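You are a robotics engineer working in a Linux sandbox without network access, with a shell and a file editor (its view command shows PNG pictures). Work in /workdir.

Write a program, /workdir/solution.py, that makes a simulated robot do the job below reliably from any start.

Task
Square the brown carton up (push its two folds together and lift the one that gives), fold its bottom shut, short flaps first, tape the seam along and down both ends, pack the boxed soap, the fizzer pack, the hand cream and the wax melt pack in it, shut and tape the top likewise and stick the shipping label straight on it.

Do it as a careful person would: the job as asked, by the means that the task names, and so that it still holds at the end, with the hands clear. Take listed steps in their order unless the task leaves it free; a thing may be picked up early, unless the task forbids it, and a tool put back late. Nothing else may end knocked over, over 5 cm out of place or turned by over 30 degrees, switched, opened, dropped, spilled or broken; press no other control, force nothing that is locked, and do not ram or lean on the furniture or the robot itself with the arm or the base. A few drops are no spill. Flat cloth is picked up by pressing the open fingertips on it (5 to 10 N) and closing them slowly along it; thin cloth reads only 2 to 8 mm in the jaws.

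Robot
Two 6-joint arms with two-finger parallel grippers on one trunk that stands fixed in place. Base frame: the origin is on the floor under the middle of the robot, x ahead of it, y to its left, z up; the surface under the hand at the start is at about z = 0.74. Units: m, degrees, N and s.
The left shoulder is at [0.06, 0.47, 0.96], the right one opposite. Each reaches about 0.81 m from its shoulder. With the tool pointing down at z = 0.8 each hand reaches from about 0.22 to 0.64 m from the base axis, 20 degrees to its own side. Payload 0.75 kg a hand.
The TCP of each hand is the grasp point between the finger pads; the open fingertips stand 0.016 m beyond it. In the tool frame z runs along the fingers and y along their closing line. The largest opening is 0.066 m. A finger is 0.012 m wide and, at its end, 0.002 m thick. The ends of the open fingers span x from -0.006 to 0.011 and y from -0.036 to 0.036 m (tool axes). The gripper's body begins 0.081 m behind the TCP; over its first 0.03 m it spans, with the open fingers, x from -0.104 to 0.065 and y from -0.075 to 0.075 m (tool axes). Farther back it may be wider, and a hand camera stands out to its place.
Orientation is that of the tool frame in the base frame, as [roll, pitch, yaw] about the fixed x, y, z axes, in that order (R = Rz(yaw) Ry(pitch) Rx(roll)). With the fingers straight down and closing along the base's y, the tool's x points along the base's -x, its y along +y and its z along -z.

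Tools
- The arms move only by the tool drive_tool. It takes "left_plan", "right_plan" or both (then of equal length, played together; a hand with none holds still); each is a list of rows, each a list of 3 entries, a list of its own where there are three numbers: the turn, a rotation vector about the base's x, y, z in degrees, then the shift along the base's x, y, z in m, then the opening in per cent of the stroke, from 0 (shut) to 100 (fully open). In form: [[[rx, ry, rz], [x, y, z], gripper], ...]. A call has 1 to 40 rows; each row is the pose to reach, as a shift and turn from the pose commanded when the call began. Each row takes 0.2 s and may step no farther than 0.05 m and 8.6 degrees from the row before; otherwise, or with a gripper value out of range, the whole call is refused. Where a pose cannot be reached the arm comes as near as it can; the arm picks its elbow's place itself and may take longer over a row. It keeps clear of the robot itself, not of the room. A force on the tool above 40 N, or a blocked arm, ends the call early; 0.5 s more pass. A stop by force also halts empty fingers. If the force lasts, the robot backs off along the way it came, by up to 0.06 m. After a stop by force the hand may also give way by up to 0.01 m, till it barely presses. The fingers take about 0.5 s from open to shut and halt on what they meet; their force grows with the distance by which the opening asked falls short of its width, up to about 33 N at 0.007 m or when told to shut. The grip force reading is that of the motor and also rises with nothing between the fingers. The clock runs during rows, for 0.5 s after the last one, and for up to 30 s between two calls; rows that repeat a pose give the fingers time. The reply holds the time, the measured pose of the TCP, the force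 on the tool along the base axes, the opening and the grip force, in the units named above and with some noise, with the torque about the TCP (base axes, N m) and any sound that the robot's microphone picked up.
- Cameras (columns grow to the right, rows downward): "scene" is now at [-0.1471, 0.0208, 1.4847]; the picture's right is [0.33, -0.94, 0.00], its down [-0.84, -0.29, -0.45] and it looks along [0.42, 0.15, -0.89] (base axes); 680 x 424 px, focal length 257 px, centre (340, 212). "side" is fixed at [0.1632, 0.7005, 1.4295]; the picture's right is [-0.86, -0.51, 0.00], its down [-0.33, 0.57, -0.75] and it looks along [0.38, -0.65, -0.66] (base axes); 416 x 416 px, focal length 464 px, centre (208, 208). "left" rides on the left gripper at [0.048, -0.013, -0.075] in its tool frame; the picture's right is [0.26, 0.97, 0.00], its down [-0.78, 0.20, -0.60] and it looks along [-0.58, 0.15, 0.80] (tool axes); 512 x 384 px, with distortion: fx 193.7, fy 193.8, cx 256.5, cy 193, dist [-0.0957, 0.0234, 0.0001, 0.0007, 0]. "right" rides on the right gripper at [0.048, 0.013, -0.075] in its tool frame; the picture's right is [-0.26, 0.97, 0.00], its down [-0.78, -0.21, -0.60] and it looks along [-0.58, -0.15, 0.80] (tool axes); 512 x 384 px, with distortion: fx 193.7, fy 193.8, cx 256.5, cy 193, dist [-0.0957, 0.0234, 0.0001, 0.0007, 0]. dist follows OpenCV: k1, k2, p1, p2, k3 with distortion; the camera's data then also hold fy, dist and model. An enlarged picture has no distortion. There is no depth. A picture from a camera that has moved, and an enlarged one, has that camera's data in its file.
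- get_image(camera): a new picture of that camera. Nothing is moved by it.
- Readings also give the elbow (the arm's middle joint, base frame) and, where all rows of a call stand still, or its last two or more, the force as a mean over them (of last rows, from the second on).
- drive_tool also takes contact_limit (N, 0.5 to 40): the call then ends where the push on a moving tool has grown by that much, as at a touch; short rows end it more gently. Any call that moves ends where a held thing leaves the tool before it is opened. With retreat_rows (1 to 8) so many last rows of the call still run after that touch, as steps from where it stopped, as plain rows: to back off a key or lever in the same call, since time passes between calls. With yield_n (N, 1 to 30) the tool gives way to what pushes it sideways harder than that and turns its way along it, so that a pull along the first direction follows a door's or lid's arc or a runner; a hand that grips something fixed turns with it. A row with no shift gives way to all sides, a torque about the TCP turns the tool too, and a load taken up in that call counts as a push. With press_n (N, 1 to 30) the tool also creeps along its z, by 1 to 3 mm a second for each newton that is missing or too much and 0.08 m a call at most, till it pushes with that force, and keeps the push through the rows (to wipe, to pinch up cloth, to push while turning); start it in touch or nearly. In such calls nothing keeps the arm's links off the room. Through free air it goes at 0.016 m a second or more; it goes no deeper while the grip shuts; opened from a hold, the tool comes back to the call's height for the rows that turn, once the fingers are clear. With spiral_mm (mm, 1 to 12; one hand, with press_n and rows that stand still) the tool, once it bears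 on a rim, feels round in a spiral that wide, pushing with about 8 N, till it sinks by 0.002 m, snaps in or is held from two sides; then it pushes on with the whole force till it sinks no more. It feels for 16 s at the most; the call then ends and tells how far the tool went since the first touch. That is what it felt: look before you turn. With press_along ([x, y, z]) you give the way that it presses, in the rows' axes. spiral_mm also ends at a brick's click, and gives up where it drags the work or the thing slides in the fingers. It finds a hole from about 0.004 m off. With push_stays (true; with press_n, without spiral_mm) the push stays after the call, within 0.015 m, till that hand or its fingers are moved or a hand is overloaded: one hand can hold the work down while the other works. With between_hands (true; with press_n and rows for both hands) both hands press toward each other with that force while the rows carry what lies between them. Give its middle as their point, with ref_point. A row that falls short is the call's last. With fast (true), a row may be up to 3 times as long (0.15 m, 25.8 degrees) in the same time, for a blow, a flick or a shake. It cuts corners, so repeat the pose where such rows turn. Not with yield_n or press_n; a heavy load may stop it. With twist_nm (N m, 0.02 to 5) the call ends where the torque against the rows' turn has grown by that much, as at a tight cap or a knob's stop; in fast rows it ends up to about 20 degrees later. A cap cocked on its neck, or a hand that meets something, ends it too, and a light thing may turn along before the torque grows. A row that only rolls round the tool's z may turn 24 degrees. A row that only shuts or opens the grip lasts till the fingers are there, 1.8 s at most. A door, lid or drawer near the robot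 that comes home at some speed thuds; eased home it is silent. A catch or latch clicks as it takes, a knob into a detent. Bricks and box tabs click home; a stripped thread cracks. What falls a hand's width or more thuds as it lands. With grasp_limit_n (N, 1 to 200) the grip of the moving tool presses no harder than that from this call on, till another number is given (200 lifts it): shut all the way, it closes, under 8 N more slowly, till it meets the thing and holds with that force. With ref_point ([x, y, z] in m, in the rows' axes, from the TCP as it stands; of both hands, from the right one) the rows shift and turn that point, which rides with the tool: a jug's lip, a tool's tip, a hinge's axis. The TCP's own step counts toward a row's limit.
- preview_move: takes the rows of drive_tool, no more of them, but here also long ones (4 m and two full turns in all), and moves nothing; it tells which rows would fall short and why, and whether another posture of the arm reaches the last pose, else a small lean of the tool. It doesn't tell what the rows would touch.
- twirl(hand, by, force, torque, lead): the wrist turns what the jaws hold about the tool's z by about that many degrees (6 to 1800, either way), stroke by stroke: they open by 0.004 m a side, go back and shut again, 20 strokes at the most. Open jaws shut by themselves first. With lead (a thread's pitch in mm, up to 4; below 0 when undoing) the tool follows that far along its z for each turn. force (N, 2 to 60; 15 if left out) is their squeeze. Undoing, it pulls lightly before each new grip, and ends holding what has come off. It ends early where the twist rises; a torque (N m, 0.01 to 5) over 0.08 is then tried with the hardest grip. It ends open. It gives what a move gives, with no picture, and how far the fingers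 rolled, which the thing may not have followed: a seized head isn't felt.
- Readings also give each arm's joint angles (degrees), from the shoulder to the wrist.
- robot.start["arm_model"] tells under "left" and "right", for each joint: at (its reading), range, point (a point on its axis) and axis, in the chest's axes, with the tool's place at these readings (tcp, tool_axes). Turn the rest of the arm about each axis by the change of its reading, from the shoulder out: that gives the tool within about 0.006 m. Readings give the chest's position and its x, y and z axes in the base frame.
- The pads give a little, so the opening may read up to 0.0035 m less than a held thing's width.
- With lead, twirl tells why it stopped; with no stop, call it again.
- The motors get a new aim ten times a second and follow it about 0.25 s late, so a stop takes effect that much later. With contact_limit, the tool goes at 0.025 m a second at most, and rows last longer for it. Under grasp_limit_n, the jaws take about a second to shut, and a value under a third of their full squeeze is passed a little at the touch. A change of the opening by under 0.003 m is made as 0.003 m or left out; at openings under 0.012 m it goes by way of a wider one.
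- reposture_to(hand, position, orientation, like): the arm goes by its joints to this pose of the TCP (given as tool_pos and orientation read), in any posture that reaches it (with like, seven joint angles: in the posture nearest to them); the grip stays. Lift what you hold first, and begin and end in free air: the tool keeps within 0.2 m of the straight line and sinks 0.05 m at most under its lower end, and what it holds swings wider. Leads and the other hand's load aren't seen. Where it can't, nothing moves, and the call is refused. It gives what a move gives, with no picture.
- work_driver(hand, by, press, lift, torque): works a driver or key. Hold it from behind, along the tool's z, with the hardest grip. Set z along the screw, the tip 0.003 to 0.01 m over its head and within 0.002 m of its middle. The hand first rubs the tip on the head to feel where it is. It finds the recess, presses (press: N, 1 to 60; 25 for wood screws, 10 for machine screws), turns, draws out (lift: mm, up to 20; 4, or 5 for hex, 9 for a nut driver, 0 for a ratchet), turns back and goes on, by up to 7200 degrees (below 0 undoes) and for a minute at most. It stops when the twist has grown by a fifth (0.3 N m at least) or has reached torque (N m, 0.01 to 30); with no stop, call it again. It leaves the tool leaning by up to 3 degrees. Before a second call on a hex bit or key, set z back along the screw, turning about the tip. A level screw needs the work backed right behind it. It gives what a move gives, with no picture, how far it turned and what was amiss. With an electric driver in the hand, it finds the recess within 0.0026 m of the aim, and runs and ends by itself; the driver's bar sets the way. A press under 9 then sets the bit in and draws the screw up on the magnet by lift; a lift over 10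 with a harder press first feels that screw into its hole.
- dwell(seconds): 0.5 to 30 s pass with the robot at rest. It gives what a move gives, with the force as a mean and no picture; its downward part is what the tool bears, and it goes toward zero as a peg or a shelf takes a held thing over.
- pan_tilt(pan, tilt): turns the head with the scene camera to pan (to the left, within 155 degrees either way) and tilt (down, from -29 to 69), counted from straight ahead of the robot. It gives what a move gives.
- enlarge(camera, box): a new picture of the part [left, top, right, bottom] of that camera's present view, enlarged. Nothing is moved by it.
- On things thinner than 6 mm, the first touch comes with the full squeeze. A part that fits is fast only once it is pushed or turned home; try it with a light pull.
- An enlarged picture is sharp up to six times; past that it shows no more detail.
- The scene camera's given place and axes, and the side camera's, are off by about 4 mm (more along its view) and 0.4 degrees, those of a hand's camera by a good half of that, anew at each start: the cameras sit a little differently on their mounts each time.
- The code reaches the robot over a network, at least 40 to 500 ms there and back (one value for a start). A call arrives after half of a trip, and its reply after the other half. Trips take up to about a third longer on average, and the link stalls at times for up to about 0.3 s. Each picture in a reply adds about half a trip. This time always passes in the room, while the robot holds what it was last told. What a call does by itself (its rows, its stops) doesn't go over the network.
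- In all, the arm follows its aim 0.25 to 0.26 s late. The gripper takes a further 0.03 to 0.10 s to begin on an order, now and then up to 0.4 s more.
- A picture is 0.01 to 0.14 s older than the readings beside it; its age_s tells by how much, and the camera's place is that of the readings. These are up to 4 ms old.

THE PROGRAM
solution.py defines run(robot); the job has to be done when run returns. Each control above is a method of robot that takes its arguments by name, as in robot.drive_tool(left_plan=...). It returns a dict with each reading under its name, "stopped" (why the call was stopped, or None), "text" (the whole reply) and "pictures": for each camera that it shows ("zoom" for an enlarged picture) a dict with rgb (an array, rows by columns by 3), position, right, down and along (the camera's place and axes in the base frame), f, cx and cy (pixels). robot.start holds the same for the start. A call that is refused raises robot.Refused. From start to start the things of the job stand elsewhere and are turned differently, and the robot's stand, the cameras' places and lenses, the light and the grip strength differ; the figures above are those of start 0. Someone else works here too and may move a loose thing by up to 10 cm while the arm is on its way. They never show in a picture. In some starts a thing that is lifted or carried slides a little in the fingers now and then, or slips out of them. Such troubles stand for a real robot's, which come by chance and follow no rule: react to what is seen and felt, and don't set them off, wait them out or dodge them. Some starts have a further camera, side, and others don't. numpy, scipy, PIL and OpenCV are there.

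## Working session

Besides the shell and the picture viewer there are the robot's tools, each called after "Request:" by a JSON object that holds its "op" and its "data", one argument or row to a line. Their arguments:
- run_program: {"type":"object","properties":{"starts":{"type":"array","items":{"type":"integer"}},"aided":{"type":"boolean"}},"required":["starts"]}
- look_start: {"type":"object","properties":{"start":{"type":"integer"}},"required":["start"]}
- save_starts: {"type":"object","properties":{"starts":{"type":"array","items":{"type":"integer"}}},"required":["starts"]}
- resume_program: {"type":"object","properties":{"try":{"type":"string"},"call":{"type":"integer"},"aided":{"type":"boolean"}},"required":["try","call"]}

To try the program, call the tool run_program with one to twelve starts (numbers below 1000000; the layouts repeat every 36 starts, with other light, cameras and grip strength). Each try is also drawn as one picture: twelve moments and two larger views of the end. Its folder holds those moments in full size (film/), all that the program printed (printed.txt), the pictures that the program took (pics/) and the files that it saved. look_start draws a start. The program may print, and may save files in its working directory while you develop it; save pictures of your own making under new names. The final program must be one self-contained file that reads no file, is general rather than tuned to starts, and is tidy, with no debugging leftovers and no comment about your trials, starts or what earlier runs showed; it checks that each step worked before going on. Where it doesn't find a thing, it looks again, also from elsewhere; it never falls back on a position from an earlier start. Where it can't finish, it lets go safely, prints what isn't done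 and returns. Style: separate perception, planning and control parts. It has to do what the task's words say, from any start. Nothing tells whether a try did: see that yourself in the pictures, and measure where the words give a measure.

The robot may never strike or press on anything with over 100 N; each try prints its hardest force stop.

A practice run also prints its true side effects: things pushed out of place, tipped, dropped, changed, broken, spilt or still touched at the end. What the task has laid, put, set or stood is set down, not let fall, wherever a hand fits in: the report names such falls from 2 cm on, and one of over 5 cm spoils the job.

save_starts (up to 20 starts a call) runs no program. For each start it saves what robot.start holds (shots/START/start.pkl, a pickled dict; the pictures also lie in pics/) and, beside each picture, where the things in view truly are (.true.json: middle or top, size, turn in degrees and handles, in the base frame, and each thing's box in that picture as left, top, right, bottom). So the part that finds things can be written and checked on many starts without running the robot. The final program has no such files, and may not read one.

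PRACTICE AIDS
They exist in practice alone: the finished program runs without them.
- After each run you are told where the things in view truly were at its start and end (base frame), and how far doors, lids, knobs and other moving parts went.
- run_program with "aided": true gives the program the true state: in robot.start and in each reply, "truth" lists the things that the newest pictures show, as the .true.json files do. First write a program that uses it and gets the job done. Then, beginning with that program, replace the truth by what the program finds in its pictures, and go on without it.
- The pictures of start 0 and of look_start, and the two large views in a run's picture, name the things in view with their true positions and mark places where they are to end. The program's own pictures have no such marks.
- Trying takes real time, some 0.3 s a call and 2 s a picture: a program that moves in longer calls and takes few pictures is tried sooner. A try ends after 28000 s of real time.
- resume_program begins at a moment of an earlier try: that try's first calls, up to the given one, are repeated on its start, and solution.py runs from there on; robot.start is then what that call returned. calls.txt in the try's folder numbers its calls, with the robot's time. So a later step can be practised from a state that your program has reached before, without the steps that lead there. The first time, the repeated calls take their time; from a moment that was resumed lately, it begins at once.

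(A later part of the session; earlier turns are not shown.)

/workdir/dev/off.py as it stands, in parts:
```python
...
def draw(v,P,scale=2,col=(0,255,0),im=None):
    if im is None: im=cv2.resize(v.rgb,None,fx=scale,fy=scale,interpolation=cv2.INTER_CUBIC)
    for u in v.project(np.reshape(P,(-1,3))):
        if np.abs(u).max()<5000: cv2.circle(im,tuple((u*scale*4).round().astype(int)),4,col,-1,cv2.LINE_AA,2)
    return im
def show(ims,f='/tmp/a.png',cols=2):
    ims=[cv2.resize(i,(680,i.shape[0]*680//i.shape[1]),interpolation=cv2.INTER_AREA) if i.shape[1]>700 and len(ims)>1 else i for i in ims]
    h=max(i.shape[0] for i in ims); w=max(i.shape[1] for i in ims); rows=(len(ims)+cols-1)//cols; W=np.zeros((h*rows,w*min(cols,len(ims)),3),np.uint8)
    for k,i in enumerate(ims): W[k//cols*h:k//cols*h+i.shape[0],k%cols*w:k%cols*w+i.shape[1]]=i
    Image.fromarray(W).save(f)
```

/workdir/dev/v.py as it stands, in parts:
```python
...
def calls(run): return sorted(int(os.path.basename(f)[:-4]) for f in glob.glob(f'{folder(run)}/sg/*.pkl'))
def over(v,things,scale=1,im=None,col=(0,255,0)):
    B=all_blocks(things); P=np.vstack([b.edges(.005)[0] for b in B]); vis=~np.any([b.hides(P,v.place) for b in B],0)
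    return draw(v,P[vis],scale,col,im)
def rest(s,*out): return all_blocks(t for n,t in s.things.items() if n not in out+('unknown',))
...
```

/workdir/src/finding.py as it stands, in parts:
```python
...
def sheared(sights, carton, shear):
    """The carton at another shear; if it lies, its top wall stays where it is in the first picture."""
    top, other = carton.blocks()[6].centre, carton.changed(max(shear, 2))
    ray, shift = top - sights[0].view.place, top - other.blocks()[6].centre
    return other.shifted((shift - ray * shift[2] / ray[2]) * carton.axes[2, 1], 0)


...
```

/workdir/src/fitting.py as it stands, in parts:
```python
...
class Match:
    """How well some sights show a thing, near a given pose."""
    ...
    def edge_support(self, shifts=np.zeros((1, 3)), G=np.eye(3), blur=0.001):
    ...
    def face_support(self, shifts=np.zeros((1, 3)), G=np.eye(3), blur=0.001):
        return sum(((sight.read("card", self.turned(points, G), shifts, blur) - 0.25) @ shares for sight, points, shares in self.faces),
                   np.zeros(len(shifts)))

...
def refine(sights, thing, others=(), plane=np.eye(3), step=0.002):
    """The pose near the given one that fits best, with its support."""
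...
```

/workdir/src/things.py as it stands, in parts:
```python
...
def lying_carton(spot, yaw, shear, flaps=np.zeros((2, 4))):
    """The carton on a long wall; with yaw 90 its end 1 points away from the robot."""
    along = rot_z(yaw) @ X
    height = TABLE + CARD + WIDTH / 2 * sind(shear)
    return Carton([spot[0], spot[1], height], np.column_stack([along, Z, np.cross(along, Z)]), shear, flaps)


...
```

```bash
cd /workdir && dev/l 100_start12 40 150 | cut -c1-220; W=260 dev/t 100_start12 50 130 | cut -c1-260
```

```text
[46] seek carton (0.423,0.016,0.746 y68.6) sh2 fl[0, 0, 0, 0] | true [0.453, 0.083, 0.742] y-112.0 t0
[47] seek gun (0.675,-0.158,0.769 y-75.5) | true 
[48] seek label (0.341,-0.285,0.815 y-2.3) | true [ 0.344 -0.288 0.815] y-92.0 t0
[49] seek boxed soap (0.492,0.263,0.763 y-1.3) | true [0.495 0.26 0.763] y-2.0 t0
[50] seek fizzer pack (0.596,0.259,0.767 y-1.3) | true [0.598 0.257 0.767] y-2.0 t0
[51] seek hand cream (0.497,0.345,0.764 y-1.3) | true [0.499 0.342 0.764] y-2.0 t0
[52] seek wax melt pack (0.602,0.339,0.761 y-1.4) | true [0.604 0.337 0.761] y-2.0 t0
[54] == 1 square the carton up
[54] plan square the carton up 13 (0.330,0.028,0.746 y90.0) sh2 fl[0, 0, 0, 0]
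[57] track carton 1 (0.422,0.016,0.746 y68.4) sh2 fl[0, 0, 0, 0] | true [0.453, 0.083, 0.742] y-112.0 t0 lew=2 riw=2
[65] track carton 29 (0.353,0.026,0.746 y92.7) sh2 fl[0, 0, 0, 0] | true [0.351, 0.099, 0.742] y-87.0 t0 lew=2 riw=2
[68] track carton 0 (0.353,0.026,0.746 y92.7) sh2 fl[0, 0, 0, 0] | true [0.351, 0.099, 0.742] y-87.0 t0 lew=2 riw=2
[80] floors {'left': (0.0024093839541747793), 'right': (-9.443559610744501e-05)}
[83] short -0.0008716233788718117
[91] seek carton (0.346,0.071,0.818 y91.1) sh94 fl[0, 0, 0, 0] | true [0.349, 0.095, 0.743] y-89.0 t1 lew=83 riw=83
[92] drive_tool ['stopped in row 9 (left hand): the force on the tool passed its limit at 40 N (the readings are from after the stop); the commanded p
[92] TROUBLE Traceback (most recent call last):
[100] seek carton (0.347,0.028,0.783 y85.8) sh32 fl[0, 0, 0, 0] | true [0.355, 0.089, 0.742] y-94.0 t0
[100] plan square the carton up 12 (0.330,0.043,0.746 y90.0) sh2 fl[0, 0, 0, 0]
[106] track carton 0 (0.347,0.028,0.783 y85.8) sh32 fl[0, 0, 0, 0] | true [0.355, 0.089, 0.742] y-94.0 t0 lew=32 riw=32
[114] track carton 4 (0.332,0.041,0.746 y89.6) sh2 fl[0, 0, 0, 0] | true [0.335, 0.112, 0.742] y-91.0 t0 lew=4 riw=4
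[118] track carton 3 (0.336,0.041,0.746 y89.6) sh2 fl[0, 0, 0, 0] | true [0.335, 0.112, 0.742] y-91.0 t0 lew=4 riw=4
[130] floors {'left': (0.0024583820669118435), 'right': (-0.00020034777409721908)}
[133] short -0.0005580428468272567
[141] seek carton (0.341,0.101,0.818 y87.7) sh81 fl[0, 0, 0, 0] | true [0.333, 0.109, 0.757] y-93.0 t6 lew=75 riw=75
[55] L p[471.8,142.5,804.4] lag[0.6,-0.8,-0.2] push[0,0,0] F[-5,4,0] w0 | [0.453, 0.083, 0.742] y-112.0 t0 lew=2
[56] R p[422.9,-91.6,805.0] lag[0.9,0.1,0.5] push[0,0,0] F[-2,-3,2] w0 | [0.453, 0.083, 0.742] y-112.0 t0 lew=2 riw=2
[58] L p[471.6,142.6,775.6] lag[0.2,-1.0,-1.5] push[0,0,0] F[1,-1,2] w0 R p[422.3,-92.6,776.7] lag[0.3,1.1,-1.1] push[0,0,0] F[0,1,2] w0 | [0.453, 0.083, 0.742] y-112.0 t0 lew=2 riw=2
[59] L p[470.3,143.2,766.5] lag[1.5,-1.7,-2.3] push[0,0,-4] F[-1,2,15] w0 R p[422.4,-93.2,770.0] lag[0.2,1.7,-4.4] push[0,0,-4] F[-6,-8,17] w0 | [0.453, 0.083, 0.742] y-112.0 t0 lew=2 riw=2
[60] L p[469.8,143.1,767.2] lag[2.0,-1.6,-0.7] push[0,0,-4] F[0,0,2] w0 R p[422.2,-93.1,770.4] lag[0.4,1.6,-0.4] push[0,0,-4] F[2,0,3] w0 | [0.453, 0.083, 0.742] y-111.0 t0 lew=2 riw=2
[61] L p[389.5,158.5,767.1] lag[-2.4,-1.9,0.1] push[-1,0,-4] F[6,-2,2] w0 R p[393.8,-85.3,770.6] lag[-2.3,3.7,-0.2] push[-1,0,-4] F[5,2,3] w0 | [0.391, 0.095, 0.742] y-98.0 t0 lew=2 riw=2
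[62] L p[342.3,161.5,767.2] lag[-0.4,-1.9,-0.1] push[-1,0,-4] F[4,-2,1] w0 R p[368.4,-70.1,770.5] lag[4.7,-0.8,0.2] push[-1,0,-4] F[-2,-3,1] w0 | [0.357, 0.098, 0.742] y-90.0 t0 lew=2 riw=2
[63] L p[330.1,161.8,767.2] lag[-0.5,-0.9,0.0] push[-1,0,-4] F[4,-3,1] w0 R p[370.2,-69.2,770.4] lag[4.5,-3.6,0.1] push[-1,0,-4] F[-4,-2,6] w0 | [0.35, 0.099, 0.742] y-87.0 t0 lew=2 riw=2
[64] L p[328.5,164.3,807.7] lag[1.5,-1.5,1.5] push[0,0,0] F[-2,0,-4] w0 R p[367.5,-71.9,808.6] lag[2.5,-0.1,1.9] push[0,0,0] F[0,-1,-3] w0 | [0.351, 0.099, 0.742] y-87.0 t0 lew=2 riw=2
[66] L p[344.1,229.3,781.8] lag[1.0,-0.0,0.7] push[0,0,0] F[0,0,1] w0 | [0.351, 0.099, 0.742] y-87.0 t0 lew=2 riw=2
[67] R p[361.4,-139.5,791.5] lag[1.2,1.9,1.0] push[0,0,0] F[0,1,2] w66 | [0.351, 0.099, 0.742] y-87.0 t0 lew=2 riw=2
[69] L p[346.4,228.1,769.1] lag[-1.1,1.2,-0.6] push[0,0,0] F[0,0,2] w0 R p[361.1,-139.8,777.3] lag[1.7,2.3,1.2] push[0,0,0] F[-1,0,1] w66 | [0.351, 0.099, 0.742] y-87.0 t0 lew=2 riw=2
[70] L p[341.8,230.9,765.9] lag[3.5,-1.6,2.6] push[0,0,0] F[-3,1,1] w0 R p[363.5,-135.5,779.1] lag[-0.7,-2.0,-0.6] push[0,0,0] F[1,1,2] w66 | [0.351, 0.099, 0.742] y-87.0 t0 lew=2 riw=2
[71] L p[348.5,228.6,770.8] lag[-3.2,0.7,-2.2] push[0,0,0] F[-1,1,3] w0 R p[361.1,-138.9,777.0] lag[1.6,1.4,1.5] push[0,0,0] F[-1,-1,1] w66 | [0.351, 0.099, 0.742] y-87.0 t0 lew=2 riw=2
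[72] L p[343.7,231.1,766.5] lag[1.6,-1.8,2.0] push[0,0,0] F[-2,1,1] w0 R p[363.7,-136.7,779.3] lag[-0.9,-0.9,-0.8] push[0,0,0] F[2,1,2] w66 | [0.351, 0.099, 0.742] y-87.0 t0 lew=2 riw=2
[73] L p[343.9,231.3,757.9] lag[1.4,-2.1,0.6] push[0,0,0] F[-3,2,2] w0 R p[363.6,-136.4,769.8] lag[-0.8,-1.1,-1.3] push[0,0,0] F[0,0,1] w66 | [0.351, 0.099, 0.742] y-87.0 t0 lew=2 riw=2
[74] L p[344.6,230.6,754.9] lag[0.7,-1.3,0.6] push[0,0,-2] F[-4,3,7] w0 R p[361.1,-139.0,763.3] lag[1.7,1.5,2.2] push[0,0,-2] F[-2,-2,1] w66 | [0.351, 0.099, 0.742] y-87.0 t0 lew=2 riw=2
[75] L p[344.7,230.6,754.9] lag[0.6,-1.3,0.6] push[0,0,-2] F[-3,4,7] w0 R p[360.6,-139.6,762.5] lag[2.2,2.0,1.5] push[0,0,-2] F[-2,-1,4] w66 | [0.351, 0.099, 0.742] y-87.0 t0 lew=2 riw=2
[76] L p[344.8,230.6,754.8] lag[0.6,-1.3,0.7] push[0,0,-2] F[-3,2,7] w0 R p[360.7,-139.6,762.4] lag[2.1,2.0,0.1] push[0,0,-2] F[-4,-4,8] w66 | [0.351, 0.099, 0.742] y-87.0 t0 lew=2 riw=2
[77] L p[345.3,230.7,756.8] lag[-0.0,-1.4,0.6] push[0,0,0] F[1,-1,-3] w0 R p[361.8,-138.9,769.5] lag[1.0,1.3,0.9] push[0,0,0] F[2,1,-2] w66 | [0.351, 0.099, 0.742] y-87.0 t0 lew=2 riw=2
[78] L p[344.4,228.0,758.2] lag[0.9,1.3,-0.8] push[0,0,0] F[2,0,-2] w0 R p[364.6,-135.4,772.2] lag[-1.8,-2.1,-1.8] push[0,0,0] F[2,3,-2] w66 | [0.351, 0.099, 0.742] y-87.0 t0 lew=2 riw=2
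[79] L p[345.6,229.7,757.3] lag[-0.3,-0.4,0.1] push[0,0,0] F[2,-1,-3] w0 R p[363.3,-137.9,769.7] lag[-0.5,0.4,0.7] push[0,0,0] F[3,3,-2] w66 | [0.351, 0.099, 0.742] y-87.0 t0 lew=2 riw=2
[80] R p[362.7,-138.1,770.3] lag[0.1,0.6,0.1] push[0,0,0] F[4,4,-2] w66 | [0.351, 0.099, 0.742] y-87.0 t0 lew=2 riw=2
[81] L p[345.2,221.9,756.8] lag[0.5,-0.7,1.1] push[0,-1,0] F[-2,2,2] w0 | [0.351, 0.099, 0.742] y-87.0 t0 lew=2 riw=2
[82] L p[345.0,221.6,754.8] lag[0.7,-0.3,0.1] push[0,-2,-6] F[-5,6,14] w0 | [0.351, 0.099, 0.742] y-87.0 t0 lew=2 riw=2
[83] R p[361.4,-127.6,772.3] lag[1.0,-1.8,-1.9] push[0,2,0] F[-2,-6,1] w66 | [0.351, 0.101, 0.742] y-87.0 t0 lew=2 riw=2
[84] L p[345.3,221.3,755.0] lag[0.4,-0.0,0.4] push[1,-12,-3] F[0,12,-1] w0 R p[362.0,-127.3,772.5] lag[0.4,-2.1,-2.1] push[-1,12,0] F[-2,-14,1] w66 | [0.352, 0.101, 0.742] y-87.0 t0 lew=2 riw=2
[85] L p[345.7,221.1,755.3] lag[0.0,0.2,0.1] push[1,-12,-3] F[0,12,-2] w0 R p[360.5,-126.4,792.8] lag[1.8,-0.9,1.5] push[-1,12,-1] F[1,-11,-3] w66 | [0.352, 0.101, 0.748] y-88.0 t3 lew=2 riw=2
[86] L p[345.1,220.8,755.3] lag[0.6,0.5,0.1] push[1,-18,-3] F[0,18,-2] w0 R p[359.1,-124.8,795.1] lag[3.2,-2.5,-0.8] push[-1,18,-1] F[2,-17,-2] w66 | [0.351, 0.101, 0.742] y-88.0 t0 lew=11 riw=11
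[87] L p[345.4,220.6,755.4] lag[0.4,0.7,0.0] push[1,-18,-3] F[0,17,-4] w0 R p[358.9,-116.8,822.6] lag[3.1,-3.7,-2.1] push[-1,18,-3] F[1,-16,1] w66 | [0.351, 0.101, 0.742] y-88.0 t0 lew=22 riw=22
[88] L p[345.7,219.8,755.9] lag[0.0,1.5,-0.5] push[1,-14,-3] F[1,12,-2] w0 R p[358.1,-105.7,848.5] lag[3.4,-4.4,-3.5] push[-1,14,-3] F[0,-11,2] w66 | [0.351, 0.1, 0.742] y-88.0 t0 lew=33 riw=33
[89] L p[345.2,218.5,755.9] lag[0.5,2.8,-0.5] push[0,-10,-3] F[0,7,-3] w0 R p[355.6,-81.5,880.4] lag[4.8,-5.8,-3.1] push[0,10,-3] F[2,-5,2] w66 | [0.351, 0.097, 0.742] y-88.0 t0 lew=49 riw=49
[90] L p[344.5,218.0,756.3] lag[1.2,3.2,-0.9] push[0,-7,-3] F[0,5,-2] w0 R p[348.9,-8.5,918.4] lag[7.8,-1.6,3.2] push[0,7,-4] F[-4,-12,2] w66 | [0.349, 0.095, 0.743] y-89.0 t1 lew=83 riw=83
[92] L p[347.3,216.5,755.2] lag[0.0,0.0,0.0] push[0,0,0] F[-1,1,3] w0 | [0.353, 0.094, 0.742] y-89.0 t0 lew=82 riw=82
[93] L p[347.3,212.8,758.7] lag[-0.0,3.7,-3.5] push[0,0,0] F[-2,-2,5] w11 | [0.354, 0.084, 0.745] y-89.0 t2 lew=87 riw=87
[94] R p[363.6,-23.4,917.5] lag[-10.1,11.8,1.8] push[0,0,0] F[4,4,0] w66 | [0.358, 0.084, 0.745] y-87.0 t2 lew=82 riw=82
[95] L p[346.1,245.9,876.9] lag[0.5,-3.1,0.8] push[0,0,0] F[0,1,-3] w13 | [0.355, 0.089, 0.742] y-94.0 t0 lew=32 riw=32
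[96] R p[363.5,-42.2,1047.0] lag[-8.6,12.3,-1.2] push[0,0,0] F[-4,-4,-3] w66 | [0.355, 0.089, 0.742] y-94.0 t0 frtf=1 lew=32
[97] L p[341.5,602.2,1094.5] lag[3.0,0.5,0.0] push[0,0,0] F[0,0,-2] w13 | [0.355, 0.089, 0.742] y-94.0 t0 lew=32 riw=32
[99] R p[353.2,-612.8,1097.1] lag[-8.7,10.1,-2.6] push[0,0,0] F[4,-1,2] w66 | [0.355, 0.089, 0.742] y-94.0 t0
[101] L p[356.4,164.6,879.2] lag[0.4,-1.3,-0.0] push[0,0,0] F[1,0,2] w0 | [0.355, 0.089, 0.742] y-94.0 t0 frtf=1 lew=32 riw=32
[102] R p[367.0,-105.9,882.4] lag[-9.1,13.5,-1.9] push[0,0,0] F[0,1,2] w0 | [0.355, 0.089, 0.742] y-94.0 t0 lew=32 riw=32
[103] R p[359.3,-94.6,878.4] lag[-1.4,2.2,2.1] push[0,0,0] F[-1,-1,1] w0 | [0.355, 0.089, 0.742] y-94.0 t0 lew=32 riw=32
[104] R p[359.3,-93.1,881.0] lag[-1.3,0.7,-0.4] push[0,0,0] F[0,0,2] w0 | [0.355, 0.089, 0.742] y-94.0 t0 lew=32 riw=32
[105] L p[357.7,161.6,879.4] lag[-0.9,1.7,-0.2] push[0,0,0] F[1,-1,0] w0 | [0.355, 0.089, 0.742] y-94.0 t0 lew=32 riw=32
[107] L p[357.9,161.1,775.2] lag[-1.1,2.1,-1.1] push[0,0,0] F[0,-1,2] w0 R p[359.5,-92.4,776.1] lag[-1.6,0.0,-0.5] push[0,0,0] F[1,0,3] w0 | [0.353, 0.1, 0.745] y-93.0 t2 lew=5 riw=5
[108] L p[356.9,162.4,766.9] lag[-0.1,0.8,-2.7] push[0,0,-4] F[-2,3,15] w0 R p[359.0,-90.9,769.9] lag[-1.1,-1.4,-4.3] push[0,0,-4] F[-4,-8,18] w0 | [0.353, 0.1, 0.742] y-94.0 t0 lew=2 riw=2
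[109] L p[356.5,162.5,767.3] lag[0.3,0.7,-0.4] push[0,0,-4] F[0,-1,1] w0 R p[358.6,-90.9,770.2] lag[-0.7,-1.5,-0.3] push[0,0,-4] F[3,1,2] w0 | [0.353, 0.1, 0.742] y-94.0 t0 lew=2 riw=2
[110] L p[342.3,170.9,766.9] lag[-1.6,1.2,0.3] push[0,0,-5] F[3,-3,1] w0 R p[359.4,-86.1,770.0] lag[-6.2,2.8,0.2] push[0,0,-5] F[-1,-4,9] w0 | [0.345, 0.104, 0.742] y-91.0 t0 lew=2 riw=2
[111] L p[333.7,176.9,767.2] lag[-2.6,0.6,-0.3] push[0,0,-5] F[4,-3,2] w0 R p[353.4,-80.8,770.1] lag[-8.8,5.0,-0.1] push[0,0,-5] F[0,-7,8] w0 | [0.338, 0.109, 0.742] y-91.0 t0 lew=2 riw=2
[112] L p[330.2,179.5,767.0] lag[-2.8,-1.1,0.2] push[0,0,-5] F[4,-2,1] w0 R p[350.1,-78.2,770.0] lag[-8.9,6.2,0.1] push[0,0,-5] F[1,-7,10] w0 | [0.335, 0.112, 0.742] y-90.0 t0 lew=2 riw=2
[113] L p[332.0,177.9,809.3] lag[-2.0,-0.1,-0.1] push[0,0,0] F[0,0,-2] w0 R p[349.7,-76.6,809.9] lag[0.3,-0.4,0.7] push[0,0,0] F[0,0,-3] w0 | [0.335, 0.112, 0.742] y-91.0 t0 lew=4 riw=4
[115] L p[334.3,244.3,781.9] lag[1.1,-0.2,0.6] push[0,0,0] F[1,-2,1] w0 | [0.335, 0.112, 0.742] y-91.0 t0 lew=4 riw=4
[116] R p[341.7,-136.5,793.9] lag[-8.9,13.4,-1.4] push[0,0,0] F[1,0,1] w66 | [0.335, 0.112, 0.742] y-91.0 t0 lew=4 riw=4
[117] R p[333.8,-123.1,792.4] lag[-1.1,-0.0,0.1] push[0,0,0] F[1,0,1] w66 | [0.335, 0.112, 0.742] y-91.0 t0 lew=4 riw=4
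[119] L p[337.2,244.8,767.8] lag[1.7,-0.7,0.7] push[0,0,0] F[-3,0,3] w0 R p[336.4,-122.5,777.8] lag[-0.1,-0.6,0.7] push[0,0,0] F[-3,-2,2] w66 | [0.335, 0.112, 0.742] y-91.0 t0 lew=4 riw=4
[120] L p[340.6,243.1,768.3] lag[-1.8,1.0,0.2] push[0,0,0] F[-1,1,2] w0 | [0.335, 0.112, 0.742] y-91.0 t0 lew=4 riw=4
[121] L p[338.2,245.1,768.2] lag[0.6,-1.1,0.3] push[0,0,0] F[-2,0,2] w0 R p[336.5,-123.9,779.1] lag[-0.3,0.8,-0.6] push[0,0,0] F[-4,-3,1] w66 | [0.335, 0.112, 0.742] y-91.0 t0 lew=4 riw=4
[122] L p[338.4,247.0,758.5] lag[0.5,-2.9,-0.0] push[0,0,0] F[-3,1,2] w0 R p[336.1,-124.6,769.7] lag[0.1,1.5,-1.1] push[0,0,0] F[-1,0,2] w66 | [0.335, 0.112, 0.742] y-91.0 t0 lew=4 riw=4
[123] L p[337.6,247.1,755.0] lag[1.2,-3.0,0.5] push[0,0,-2] F[-6,4,10] w0 R p[336.8,-125.6,764.5] lag[-0.5,2.4,1.0] push[0,0,-2] F[0,0,2] w66 | [0.335, 0.112, 0.743] y-91.0 t1 lew=4 riw=4
[124] L p[337.7,247.1,755.0] lag[1.1,-3.0,0.5] push[0,0,-2] F[-6,6,9] w0 R p[336.3,-125.9,762.3] lag[-0.0,2.8,1.7] push[0,0,-2] F[0,-1,4] w66 | [0.335, 0.112, 0.746] y-91.0 t2 lew=4 riw=4
[125] L p[337.8,247.1,754.9] lag[1.0,-3.0,0.6] push[0,0,-2] F[-6,4,9] w0 R p[336.4,-125.9,762.3] lag[-0.1,2.8,0.2] push[0,0,-2] F[-1,-1,7] w66 | [0.335, 0.112, 0.746] y-91.0 t2 lew=4 riw=4
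[126] L p[337.8,247.1,754.9] lag[1.0,-3.0,0.6] push[0,0,-2] F[-6,5,9] w0 R p[336.4,-125.9,762.3] lag[-0.1,2.8,-1.3] push[0,0,-2] F[-3,-3,10] w66 | [0.335, 0.112, 0.746] y-91.0 t2 lew=4 riw=4
[127] L p[338.5,247.2,757.1] lag[0.3,-3.1,0.4] push[0,0,0] F[1,0,-4] w0 R p[335.6,-126.2,768.7] lag[0.6,3.0,1.7] push[0,0,0] F[-1,0,-3] w66 | [0.335, 0.112, 0.742] y-91.0 t0 lew=4 riw=4
[128] L p[337.4,242.1,758.3] lag[1.4,2.0,-0.8] push[0,0,0] F[0,0,-3] w0 R p[336.1,-121.0,772.1] lag[0.1,-2.1,-1.8] push[0,0,0] F[3,4,-3] w66 | [0.335, 0.112, 0.742] y-91.0 t0 lew=4 riw=4
[129] L p[338.2,244.5,756.8] lag[0.6,-0.4,0.7] push[0,0,0] F[0,-1,-4] w0 R p[336.0,-124.0,769.2] lag[0.3,0.9,1.1] push[0,0,0] F[1,2,-4] w66 | [0.335, 0.112, 0.742] y-91.0 t0 lew=4 riw=4
[130] L p[340.5,244.4,758.1] lag[-1.7,-0.3,-0.6] push[0,0,0] F[0,0,-2] w0 R p[335.6,-123.6,769.7] lag[0.6,0.5,0.6] push[0,0,0] F[2,3,-2] w66 | [0.335, 0.112, 0.742] y-91.0 t0 lew=4 riw=4
```

```bash
cd /workdir && dev/l 100_start12 141 200 | cut -c1-220; W=260 dev/t 100_start12 131 175 | cut -c1-230
```

```text
[141] seek carton (0.341,0.101,0.818 y87.7) sh81 fl[0, 0, 0, 0] | true [0.333, 0.109, 0.757] y-93.0 t6 lew=75 riw=75
[151] seek carton (0.318,0.107,0.816 y80.5) sh74 fl[0, 0, 0, 0] | true [0.336, 0.152, 0.742] y-100.0 t1 letf=1 lew=64 riw=64
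[151] == 2 stand it bottom up
[153] track boxed soap 40 (0.497,0.280,0.763 y-12.3) | true [0.499 0.278 0.763] y-11.0 t0
[154] track hand cream 21 (0.505,0.356,0.764 y-5.2) | true [0.507 0.353 0.764] y-6.0 t0
[154] plan stand the carton up 11 (0.335,0.060,0.866 y45.0) sh90 fl[0, 0, 0, 0]
[159] track carton 3 (0.318,0.110,0.816 y80.2) sh74 fl[0, 0, 0, 0] | true [0.336, 0.152, 0.742] y-100.0 t1 frbf=1 lew=64 riw=64
[165] pinch 0.0025
[167] pinch 0.0025
[170] seek carton (0.367,0.070,0.866 y49.6) sh113 fl[0, 0, 0, 0] | true [0.333, 0.137, 0.866] y-130.0 t90 babf=-1 frbf=1 lew=67 riw=67
[170] == 3 fold the bottom shut
[175] track carton 1 (0.367,0.070,0.866 y49.8) sh113 fl[0, 0, 0, 0] | true [0.333, 0.137, 0.866] y-130.0 t90 babf=-1 frbf=1 letf=1 lew=67 riw=67
[187] plan look from nearby 29 
[189] plan look from nearby 44 
[191] TROUBLE Traceback (most recent call last):
[199] plan look from nearby 29 
[131] L p[339.1,235.3,757.6] lag[-0.3,0.8,0.3] push[0,-1,0] F[-3,1,1] w0 | [0.335, 0.112, 0.742] y-91.0 t0 lew=4 riw=4
[132] L p[338.2,235.3,755.1] lag[0.5,0.8,-0.1] push[0,-2,-6] F[-4,6,11] w0 | [0.335, 0.112, 0.742] y-91.0 t0 lew=4 riw=4
[133] R p[336.0,-114.1,771.9] lag[0.3,-0.9,-1.6] push[0,2,0] F[-3,-6,2] w66 | [0.335, 0.115, 0.742] y-91.0 t0 lew=4 riw=4
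[134] L p[339.4,234.9,755.2] lag[-0.6,1.2,0.2] push[0,-12,-3] F[2,12,0] w0 R p[335.0,-113.8,772.0] lag[1.2,-1.3,-1.7] push[0,12,0] F[0,-12,3] w66 | [0.335, 0.115, 0.742] y-91.0 t0 lew=4 riw=4
[135] L p[339.8,234.6,755.5] lag[-1.1,1.5,-0.1] push[0,-12,-3] F[0,11,-2] w0 R p[334.0,-111.0,795.9] lag[2.3,-1.8,-1.7] push[0,12,-1] F[-1,-11,0] w66 | [0.335, 0.114, 0.742] y-91.0 t0 lew=14 riw=14
[136] L p[339.8,234.6,755.3] lag[-1.0,1.5,0.1] push[0,-22,-3] F[0,22,-2] w0 R p[334.7,-109.7,798.8] lag[1.6,-3.1,-4.6] push[0,22,-2] F[0,-21,4] w66 | [0.335, 0.115, 0.742] y-91.0 t0 lew=15 riw=15
[137] L p[338.9,232.5,756.0] lag[-0.1,3.6,-0.6] push[0,-22,-3] F[1,17,-2] w0 R p[332.2,-92.7,834.6] lag[4.1,-13.4,-14.2] push[0,22,-3] F[1,-16,5] w66 | [0.336, 0.112, 0.742] y-91.0 t0 lew=33 riw=33
[138] L p[335.8,228.5,756.4] lag[3.0,7.6,-1.0] push[0,-14,-3] F[0,7,-2] w0 R p[329.1,-84.2,851.7] lag[7.3,-11.5,-6.8] push[0,14,-3] F[0,-7,1] w66 | [0.332, 0.108, 0.742] y-91.0 t0 lew=41 riw=41
[139] L p[334.1,224.4,757.4] lag[4.6,11.7,-1.9] push[0,-10,-3] F[0,2,-4] w0 R p[322.2,-61.4,877.7] lag[14.4,-11.5,-0.5] push[0,10,-3] F[0,-2,-2] w66 | [0.329, 0.103, 0.743] y-92.0 t0 lew=55 riw=55
[140] L p[338.4,231.0,756.9] lag[0.4,5.1,-1.5] push[0,-7,-3] F[0,4,-3] w0 R p[326.7,6.2,917.4] lag[10.4,-1.7,4.1] push[0,7,-4] F[-3,-10,1] w66 | [0.333, 0.109, 0.757] y-93.0 t6 lew=75 riw=75
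[142] L p[348.2,240.9,761.4] lag[-0.4,-2.7,2.6] push[0,0,0] F[3,0,-7] w0 | [0.336, 0.119, 0.759] y-96.0 t6 lew=74 riw=74
[143] L p[345.6,213.5,763.1] lag[1.3,1.5,0.8] push[0,-4,0] F[-3,5,-1] w0 R p[329.7,-13.2,918.0] lag[7.8,-3.3,0.5] push[0,4,-3] F[3,3,1] w66 | [0.334, 0.091, 0.759] y-95.0 t6 lew=76 riw=76
[144] R p[328.3,-14.8,900.2] lag[9.4,3.2,19.2] push[0,3,-13] F[-2,-6,3] w66 | [0.337, 0.09, 0.745] y-94.0 t1 lew=82 riw=82
[145] L p[349.3,229.4,784.9] lag[-1.7,0.5,-0.9] push[0,0,0] F[3,-1,-3] w0 | [0.341, 0.115, 0.745] y-94.0 t1 lew=69 riw=69
[146] L p[342.7,601.5,1094.3] lag[1.8,1.2,0.2] push[0,0,0] F[1,0,-2] w0 | [0.342, 0.127, 0.747] y-94.0 t3 lew=62 riw=62
[148] R p[339.8,102.1,873.9] lag[2.8,6.1,8.0] push[0,-1,-6] F[-3,-5,4] w66 | [0.341, 0.146, 0.742] y-96.0 t1 frbf=1 lew=117 riw=117
[149] R p[333.6,34.9,925.1] lag[6.0,-1.8,-0.6] push[0,0,0] F[3,5,-1] w66 | [0.336, 0.152, 0.742] y-100.0 t1 letf=1 lew=64 riw=64
[150] R p[333.7,18.8,955.2] lag[5.2,-0.7,-0.7] push[0,0,0] F[4,6,-1] w66 | [0.336, 0.152, 0.742] y-100.0 t1 letf=1 lew=64 riw=64
[155] R p[173.7,101.5,971.6] lag[-9.7,12.5,-0.7] push[0,0,0] F[1,-6,1] w66 | [0.336, 0.152, 0.742] y-100.0 t1 frbf=1 lew=64 riw=64
[156] R p[166.6,102.1,961.5] lag[-2.6,11.9,9.5] push[0,0,0] F[2,-7,1] w66 | [0.336, 0.152, 0.742] y-100.0 t1 frbf=1 lew=64 riw=64
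[157] R p[165.5,105.3,956.6] lag[-1.5,8.7,14.4] push[0,0,0] F[1,-6,1] w66 | [0.336, 0.152, 0.742] y-100.0 t1 frbf=1 lew=64 riw=64
[158] R p[163.5,110.2,962.2] lag[0.5,3.8,8.8] push[0,0,0] F[2,-3,1] w66 | [0.336, 0.152, 0.742] y-100.0 t1 frbf=1 lew=64 riw=64
[160] R p[163.6,111.0,901.9] lag[0.6,6.0,9.0] push[0,0,0] F[1,-7,2] w66 | [0.336, 0.152, 0.742] y-100.0 t1 frbf=1 lew=64 riw=64
[161] R p[163.2,116.3,908.1] lag[1.0,0.7,2.8] push[0,0,0] F[1,-6,1] w66 | [0.336, 0.152, 0.742] y-100.0 t1 frbf=1 lew=64 riw=64
[162] R p[163.5,118.0,908.7] lag[0.7,-1.0,2.2] push[0,0,0] F[0,-2,1] w66 | [0.336, 0.152, 0.742] y-100.0 t1 frbf=1 lew=64 riw=64
[163] R p[164.1,116.5,912.6] lag[0.1,0.6,-1.7] push[0,0,0] F[0,-3,1] w66 | [0.336, 0.152, 0.742] y-100.0 t1 frbf=1 lew=64 riw=64
[164] R p[210.6,127.0,906.5] lag[-3.8,1.9,-4.0] push[0,0,0] F[0,-7,2] w66 | [0.336, 0.152, 0.742] y-100.0 t1 frbf=1 lew=64 riw=64
[165] R p[210.7,127.3,906.7] lag[-3.9,1.6,-4.2] push[0,0,0] F[0,-5,2] w2 | [0.325, 0.152, 0.754] y-101.0 t6 babf=-4 frbf=1 lew=64 riw=64
[166] R p[401.3,14.7,1008.1] lag[-12.0,-8.9,-9.6] push[0,0,0] F[5,9,0] w2 | [0.329, 0.136, 0.884] y-132.0 t88 babf=-2 frbf=1 lew=67 riw=67
[167] R p[400.9,15.7,995.6] lag[-11.6,-9.9,-12.1] push[0,0,0] F[1,2,2] w2 | [0.328, 0.137, 0.871] y-132.0 t88 babf=-2 frbf=1 lew=67 riw=67
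[168] R p[400.7,15.1,994.4] lag[-11.4,-9.3,-10.9] push[0,0,0] F[-1,-4,-1] w34 | [0.333, 0.137, 0.866] y-130.0 t90 babf=-1 frbf=1 lew=67 riw=67
[169] R p[381.8,-2.4,1049.5] lag[-10.4,-9.8,-14.7] push[0,0,0] F[0,2,-2] w34 | [0.333, 0.137, 0.866] y-130.0 t90 babf=-1 frbf=1 lew=67 riw=67
[171] L p[488.8,179.9,1037.2] lag[1.1,-1.3,0.2] push[0,0,0] F[-8,4,-2] w0 | [0.333, 0.137, 0.866] y-130.0 t90 babf=-1 frbf=1 letf=1 lew=67 riw=67
[172] R p[289.4,-80.6,1039.5] lag[-9.4,12.3,-2.1] push[0,0,0] F[2,4,0] w0 | [0.333, 0.137, 0.866] y-130.0 t90 babf=-1 frbf=1 letf=1 lew=67 riw=67
[173] R p[282.0,-70.7,1036.6] lag[-2.0,2.4,0.8] push[0,0,0] F[2,4,1] w0 | [0.333, 0.137, 0.866] y-130.0 t90 babf=-1 frbf=1 letf=1 lew=67 riw=67
[174] R p[281.4,-69.1,1037.0] lag[-1.3,0.8,0.4] push[0,0,0] F[2,5,0] w0 | [0.333, 0.137, 0.866] y-130.0 t90 babf=-1 frbf=1 letf=1 lew=67 riw=67
```

```bash
cd /workdir && cat src/fitting.py; cat dev/v.py | head -80; cat dev/cb.py
```

```text
from vision import *
from things import *

# ======================================================================
# Perception: fitting the shapes of things to pictures
# ======================================================================

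COLOURS = {  # a hue as seen from that of the bench: its direction, the tolerance of that, its least and greatest distance
    "boxed soap": (-94, 14, 0.35, 3), "fizzer pack": (139, 15, 0.55, 3), "hand cream": (50, 15, 0.4, 3),
    "wax melt pack": (82, 16, 0.5, 3), "red": (7, 19, 0.45, 3), "tape": (-65, 16, 0.17, 3), "white": (127, 24, 0.22, 0.56)}
FAINT = 0.012  # slope of the logarithm of brightness below which an edge fades out


def shades(rgb):
    """Logarithms of red and of blue against green, and of green."""
    level = np.log(np.asarray(rgb, np.float32) + 8)
    return np.concatenate([level[..., ::2] - level[..., 1:2], level[..., 1:2]], -1)


def bench_shade(views):
    """The shade of the bench top, which tells a camera's colour cast and exposure."""
    x, y = np.meshgrid(np.linspace(0.3, 0.65, 40), np.linspace(-0.15, 0.3, 40))
    points = np.dstack([x, y, np.full_like(x, TABLE)])
    colours = np.vstack([view.sample(points)[view.inside(view.project(points))] for view in views])
    return np.median(shades(colours[colours.max(1) > 60]), 0)


def blurred(image, sigma):
    return cv2.GaussianBlur(image, (0, 0), sigma) if sigma > 0.4 else image


class Sight:
    """What a picture shows of edges and colours; screens are the blocks of the arms in front of its camera."""

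    def __init__(self, view, cast, screens=()):
        self.view, self.screens, self.cache = view, list(screens), {}
        smooth = blurred(view.rgb.astype(np.float32), 0.7)
        shade = shades(smooth) - cast
        hue = shade[..., :2] @ [1, 1j]
        self.hue, self.tint, self.light = np.degrees(np.angle(hue)), np.abs(hue), shade[..., 2]
        self.clear = np.ones(smooth.shape[:2], np.float32)
        if view.camera in HANDS:
            dark = cv2.morphologyEx((view.rgb.max(2) < 60).astype(np.uint8), cv2.MORPH_OPEN, np.ones((9, 9)))
            self.clear -= cv2.dilate(dark, np.ones((7, 7)))
        gx, gy = (cv2.Scharr(np.log(smooth + 20), -1, *order, scale=1 / 32) for order in ((1, 0), (0, 1)))
        xx, yy, xy = (gx * gx).mean(2), (gy * gy).mean(2), (gx * gy).mean(2)
        self.slopes = np.dstack([xx - yy, 2 * xy]) * (self.clear / (2 * blurred(xx + yy, 2.0) + FAINT ** 2))[..., None]

    def card(self):
        """Where a picture from the scene camera shows plain card: the bench's colour without its grain."""
        brown, scale = self.tint < 0.2, self.view.focal[0] / 0.8
        level = cv2.GaussianBlur(self.light, (0, 0), sigmaX=0.006 * scale, sigmaY=0.0025 * scale)
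        grain = blurred(np.abs(cv2.Sobel(level, -1, 0, 2)), 0.004 * scale)
        return np.clip(2 - 2.9 * grain / np.median(grain[brown]), 0, 1) * brown

    def field(self, colour, blur):
        """A colour's mask, or without a colour the edges as vectors of twice their angle, blurred by some pixels."""
        sigma = 2 ** (np.round(2 * np.log2(max(blur, 0.3))) / 2)
        if (colour, sigma) not in self.cache:
            if colour is None:
                image = (blurred(self.slopes, sigma) - blurred(self.slopes, 3 * sigma + 6)) * np.hypot(1, sigma / 1.5)
            elif colour == "card":
                image = self.card() if blur == 0 else blurred(self.field("card", 0), sigma)
            else:
                direction, tolerance, least, most = COLOURS[colour]
                mask = (np.abs(wrap(self.hue - direction)) < tolerance) & (self.tint > least) & (self.tint < most)
                if colour == "white":
                    mask &= self.light > 0.05
                image = blurred(mask * self.clear, sigma)
            self.cache[colour, sigma] = image.astype(np.float32)
        return self.cache[colour, sigma]

    def shown(self, points, blocks):
        """Which points are in the picture and hidden by none of the blocks."""
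        pixels = self.view.project(points)
        shown = self.view.inside(pixels, 2)
        shown[shown] = self.clear[tuple(pixels[shown].astype(int).T[::-1])] > 0
        for block in blocks + self.screens:
            shown[shown] = ~block.hides(points[shown], self.view.place)
        return shown

    def read(self, colour, points, shifts, blur):
        """A field's values at the points, for each of the shifts; the blur is in metres."""
        own = ((points - self.view.place) @ self.view.axes).astype(np.float32)
        moves = (shifts @ self.view.axes).astype(np.float32)
        column, row = self.view.pixels_of(*(own[:, k] + moves[:, k, None] for k in range(3)))
        image = self.field(colour, blur * self.view.focal[0] / np.linalg.norm(own, axis=1).mean())
        return cv2.remap(image, column - 0.5, row - 0.5, cv2.INTER_LINEAR)


class Match:
    """How well some sights show a thing, near a given pose."""

    def __init__(self, sights, thing, others=(), spacing=0.005):
        blocks = thing.blocks()
        hiding = blocks + list(others)
        points, directions = (np.vstack(k) for k in zip(*[block.edges(spacing) for block in blocks]))
        self.centre, self.lines, self.patches, self.faces = thing.place, [], [], []
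        self.radius = np.linalg.norm(points - thing.place, axis=1).max()
        for sight in sights:
            shown = sight.shown(points, hiding)
            if shown.any():
                self.lines.append((sight, points[shown], directions[shown], self.shares(sight.view, points[shown], spacing)))
            if isinstance(thing, Carton) and sight.view.camera == "scene":
                self.faces += self.face_samples(sight, blocks, hiding)
            for block in blocks:
                if block.colour:
                    self.patches += self.colour_samples(sight, block, hiding, 1.5 * spacing)
        self.count = sum(line[3].sum() for line in self.lines)
        self.colour_count = sum(len(patch[1]) for patch in self.patches if patch[3] > 0)

    @staticmethod
    def shares(view, points, spacing):
        """Weights for points on edges, so that those which crowd together in the picture count as one."""
        pixels = view.project(points)
        radius = 1.5 * spacing * view.focal[0] / np.linalg.norm(points - view.place, axis=1)
        return np.minimum(1, 3 / KDTree(pixels).query_ball_point(pixels, radius, return_length=True))

    @staticmethod
    def colour_samples(sight, block, hiding, spacing):
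        """Points that should show a block's colour (1), and points just outside its outline that should not (-1)."""
        eye, skin, halo = sight.view.place, block.skin(spacing), block.grown(0.005).edges(spacing)[0]
        halo = halo[~block.grown(0.002).hides(2 * halo - eye, eye)]
        samples = [(sight, points[sight.shown(points, hiding)], block.colour, sign) for points, sign in ((skin, 1), (halo, -1))]
        return [sample for sample in samples if len(sample[1])]

    @staticmethod
    def face_samples(sight, panels, hiding, spacing=0.014):
        """Points well inside the faces of a carton's panels, each with its share of all the card in the picture."""
        points, areas, view = [], [], sight.view
        for panel in panels:
            sideways, onward = np.meshgrid(grid(panel.half[0] - 0.018, spacing), grid(panel.half[2] - 0.018, spacing))
            ray = view.place - panel.centre
            facing = unit(ray) @ panel.axes[:, 1]
            own = np.column_stack([sideways.ravel(), np.full(onward.size, np.sign(facing) * panel.half[1]), onward.ravel()])
            points.append(panel.centre + own @ panel.axes.T)
            areas.append(np.full(len(own), abs(facing) * (spacing * view.focal[0] / norm(ray)) ** 2))
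        points, areas = np.vstack(points), np.hstack(areas)
        shown = sight.shown(points, hiding)
        return [(sight, points[shown], areas[shown] / max(sight.field("card", 0).sum(), 10000))] if shown.any() else []

    def turned(self, points, G):
        return self.centre + (points - self.centre) @ G.T

    def edge_support(self, shifts=np.zeros((1, 3)), G=np.eye(3), blur=0.001):
        total = np.zeros(len(shifts))
        for sight, points, directions, shares in self.lines:
            points = self.turned(points, G)
            run = (sight.view.project(points + 0.001 * directions @ G.T) - sight.view.project(points)) @ [1, 1j]
            across = -shares * (run / np.maximum(np.abs(run), 1e-9)) ** 2
            slopes = sight.read(None, points, shifts, blur)
            total += slopes.reshape(len(shifts), -1) @ np.column_stack([across.real, across.imag]).astype(np.float32).ravel()
        return total / max(self.count, 1)

    def colour_support(self, shifts=np.zeros((1, 3)), G=np.eye(3), blur=0.001):
        support = np.zeros(len(shifts))
        for sight, points, colour, sign in self.patches:
            count = sum(len(patch[1]) for patch in self.patches if patch[3] == sign)
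            support += sign * sight.read(colour, self.turned(points, G), shifts, blur).sum(1) / count
        return support

    def face_support(self, shifts=np.zeros((1, 3)), G=np.eye(3), blur=0.001):
        return sum(((sight.read("card", self.turned(points, G), shifts, blur) - 0.25) @ shares for sight, points, shares in self.faces),
                   np.zeros(len(shifts)))

    def support(self, *pose):
        return self.edge_support(*pose) + 0.5 * self.colour_support(*pose) + 0.25 * self.face_support(*pose)


def grid(reach, step):
    return np.arange(-round(reach / step), round(reach / step) + 1) * step


def best_poses(match, plane, reach, swing, step, keep=1):
    """The shifts and turns in a plane (axes) that fit best, out of a grid with that step."""
    shifts = np.stack(np.meshgrid(grid(reach, step), grid(reach, step)), -1).reshape(-1, 2) @ plane[:, :2].T
    angles = grid(swing, np.degrees(1.3 * step / match.radius))
    scores = np.array([match.support(shifts, turn(plane[:, 2], angle), 0.7 * step) for angle in angles])
    poses = []
    for _ in range(keep):
        i, j = np.unravel_index(scores.argmax(), scores.shape)
        poses.append((shifts[j], angles[i]))
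        scores[max(i - 3, 0):i + 4, np.linalg.norm(shifts - shifts[j], axis=1) < 3.5 * step] = -np.inf
    return poses


def refine(sights, thing, others=(), plane=np.eye(3), step=0.002):
    """The pose near the given one that fits best, with its support."""
    while step > 0.0002:
        match = Match(sights, thing, others)
        (shift, angle), = best_poses(match, plane, 3 * step, np.degrees(3.9 * step / match.radius), step)
        thing, step = thing.shifted(shift, angle, plane[:, 2]), step / 2.5
    return thing, float(Match(sights, thing, others).support()[0])


def refine_freely(sights, thing, others, plane):
    """The same, leaving the plane too."""
    for k in range(1, 7):
        thing, support = refine(sights, thing, others, np.roll(plane, k, 1))
    return thing, support


def search(sights, thing, reach, swing, others=(), plane=np.eye(3), keep=3):
    """The pose within a reach (m) and a swing (degrees) of the given one that fits best, with its support."""
    step = float(np.clip(reach / 12, 0.002, 0.005))
    poses = best_poses(Match(sights, thing, others, spacing=0.012), plane, reach, swing, step, keep) + [(0 * Z, 0)]
    return max((refine(sights, thing.shifted(shift, angle, plane[:, 2]), others, plane, 0.6 * step) for shift, angle in poses),
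               key=lambda fit: fit[1])


def blobs(sight, colour, height, least):
    """Where patches of a colour, larger than an area, lie if they are at that height; the largest first."""
    _, _, stats, middles = cv2.connectedComponentsWithStats((sight.field(colour, 2) > 0.5).astype(np.uint8))
    places = sight.view.on_plane(middles, height * Z)
    areas = stats[:, cv2.CC_STAT_AREA] * (np.linalg.norm(places - sight.view.place, axis=1) / sight.view.focal[0]) ** 2
    return [places[i] for i in np.argsort(-areas) if i > 0 and areas[i] > least]
"""v.py run n [n..]: the sights of these calls with the things as believed at the next sight (overlay); sg(run,n) loads one"""
import sys,glob; sys.path.insert(0,'/workdir/dev')
from h import *
from off import draw,show
def folder(run): return glob.glob(f'/workdir/runs/{int(run):03d}_*')[0] if str(run).isdigit() else f'/workdir/runs/{run}'
def sg(run,n):
    v,cast,screens,things,held,poses,truth,fresh=pickle.load(open(f'{folder(run)}/sg/{n}.pkl','rb')); v.rgb=cv2.imdecode(v.rgb,1)
    cast=np.r_[cast,4.8][:3]; s=Sight(v,cast,screens); s.things,s.held,s.poses,s.truth,s.fresh=things,held,poses,truth,fresh; return s
def calls(run): return sorted(int(os.path.basename(f)[:-4]) for f in glob.glob(f'{folder(run)}/sg/*.pkl'))
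def over(v,things,scale=1,im=None,col=(0,255,0)):
    B=all_blocks(things); P=np.vstack([b.edges(.005)[0] for b in B]); vis=~np.any([b.hides(P,v.place) for b in B],0)
    return draw(v,P[vis],scale,col,im)
def rest(s,*out): return all_blocks(t for n,t in s.things.items() if n not in out+('unknown',))
if __name__=='__main__':
    run=sys.argv[1]; ims=[]; C=calls(run)
    for a in sys.argv[2:]:
        n=int(a.rstrip('p')); s=sg(run,n); later=[c for c in C if c>n+2]; t=sg(run,later[0]) if later else s
        T=[x for k,x in t.things.items() if k not in('unknown','board','feeder')]+[x[1].moved(s.poses[h][0]+s.poses[h][1]@x[1].place,s.poses[h][1]@x[1].axes) for h,x in t.held.items() if x and s.held[h]]
        ims.append(draw(s.view,np.zeros((1,3))) if a.endswith('p') else over(s.view,T))
    show(ims)
"""carton benchmark: cases(run) -> (call, kind, estimate, truth wall centre, truth shear, top support)"""
import re
from v import *
def cases(run):
    out=[]; sup=None
    for l in open(folder(run)+'/dev.log'):
        m=re.match(r'\[(\d+)\]   fit \[([-\d. ]*)\]',l)
        if m: sup=[float(x) for x in m[2].split()]
        m=re.match(r'\[(\d+)\]  (track|seek) carton (?:\d+ )?\(([-\d.]+),([-\d.]+),([-\d.]+) y([-\d.]+)\) sh(\d+) fl(\[.*?\]) \| true \[(.*?)\] y([-\d.]+) t(\d+)(.*)',l)
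        if m:
            lew=re.search(r'(?:lew|riw)=(\d+)',m[12])
            out.append(dict(run=run,n=int(m[1]),kind=m[2],place=np.array([float(m[k]) for k in (3,4,5)]),yaw=float(m[6]),shear=float(m[7]),wall=np.array(eval('['+m[9]+']')),tyaw=float(m[10]),tilt=float(m[11]),tshear=lew and float(lew[1]),sup=sup))
    return out
def estimate(c):
    C=calls(c['run']); later=[k for k in C if k>c['n']]
    return sg(c['run'],later[0]).things.get('carton') if later else None
def wall_error(carton,wall):
    return min((carton.blocks()[k].centre-wall for k in (6,9)),key=norm)
def lie_or_stand(c):
    if c['tilt']<45 and c['wall'][2]<.76 or c['wall'][2]>.88 : t=lying_carton(c['place'],c['yaw'],c['shear'])
    else: t=Carton(c['place'],rot_z(c['yaw']),c['shear'])
    return t
RUNS=sorted(os.path.basename(d) for d in glob.glob('/workdir/runs/*') if os.path.basename(d)[:3]>='070' and os.path.exists(d+'/dev.log'))
```

```bash
cd /workdir && dev/p <<'E'
R='100_start12'
ims=[]
for n,sh in((91,83),(151,64)):
    s=sg(R,n); C=calls(R); t=sg(R,[c for c in C if c>n][0]).things['carton']
    if n==91: t=lying_carton((0.346,0.071),91.1,94)
    ims.append(draw(s.view,np.zeros((1,3)))); ims.append(over(s.view,[t]))
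    o=rest(s,'carton')
    for a in range(52,110,6):
        c,sup=refine([s],sheared([s],t,a),o); m=Match([s],c,o)
        print(n,a,fmt(c)[:32],round(sup,3),round(float(m.edge_support()[0]),3),round(float(m.face_support()[0]),3),round(m.count))
show(ims,cols=2)
E
```

```text
91 52 (0.363,0.134,0.803 y91.1) sh52 f 0.21 0.108 0.405 360
91 58 (0.361,0.123,0.807 y89.6) sh58 f 0.252 0.143 0.437 355
91 64 (0.360,0.116,0.811 y89.2) sh64 f 0.241 0.127 0.455 356
91 70 (0.358,0.099,0.814 y89.8) sh70 f 0.261 0.143 0.471 342
91 76 (0.348,0.096,0.816 y91.1) sh76 f 0.278 0.156 0.49 344
91 82 (0.347,0.086,0.818 y90.8) sh82 f 0.355 0.232 0.491 348
91 88 (0.345,0.079,0.818 y91.3) sh88 f 0.311 0.189 0.488 325
91 94 (0.346,0.071,0.818 y91.2) sh94 f 0.342 0.219 0.495 339
91 100 (0.347,0.065,0.817 y90.7) sh100  0.287 0.165 0.487 383
91 106 (0.348,0.060,0.816 y89.8) sh106  0.245 0.127 0.475 395
151 52 (0.336,0.141,0.803 y80.3) sh52 f 0.225 0.118 0.427 365
151 58 (0.330,0.131,0.807 y80.3) sh58 f 0.27 0.158 0.45 340
151 64 (0.325,0.122,0.811 y80.5) sh64 f 0.382 0.265 0.466 287
151 70 (0.321,0.115,0.814 y80.2) sh70 f 0.352 0.235 0.47 263
151 76 (0.317,0.105,0.816 y80.5) sh76 f 0.369 0.252 0.468 265
151 82 (0.314,0.100,0.818 y80.3) sh82 f 0.355 0.236 0.474 266
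151 88 (0.312,0.092,0.818 y80.3) sh88 f 0.298 0.18 0.474 282
151 94 (0.311,0.081,0.818 y80.9) sh94 f 0.297 0.181 0.463 324
151 100 (0.311,0.074,0.817 y80.9) sh100  0.296 0.183 0.452 337
151 106 (0.311,0.069,0.816 y80.3) sh106  0.3 0.19 0.441 345
```

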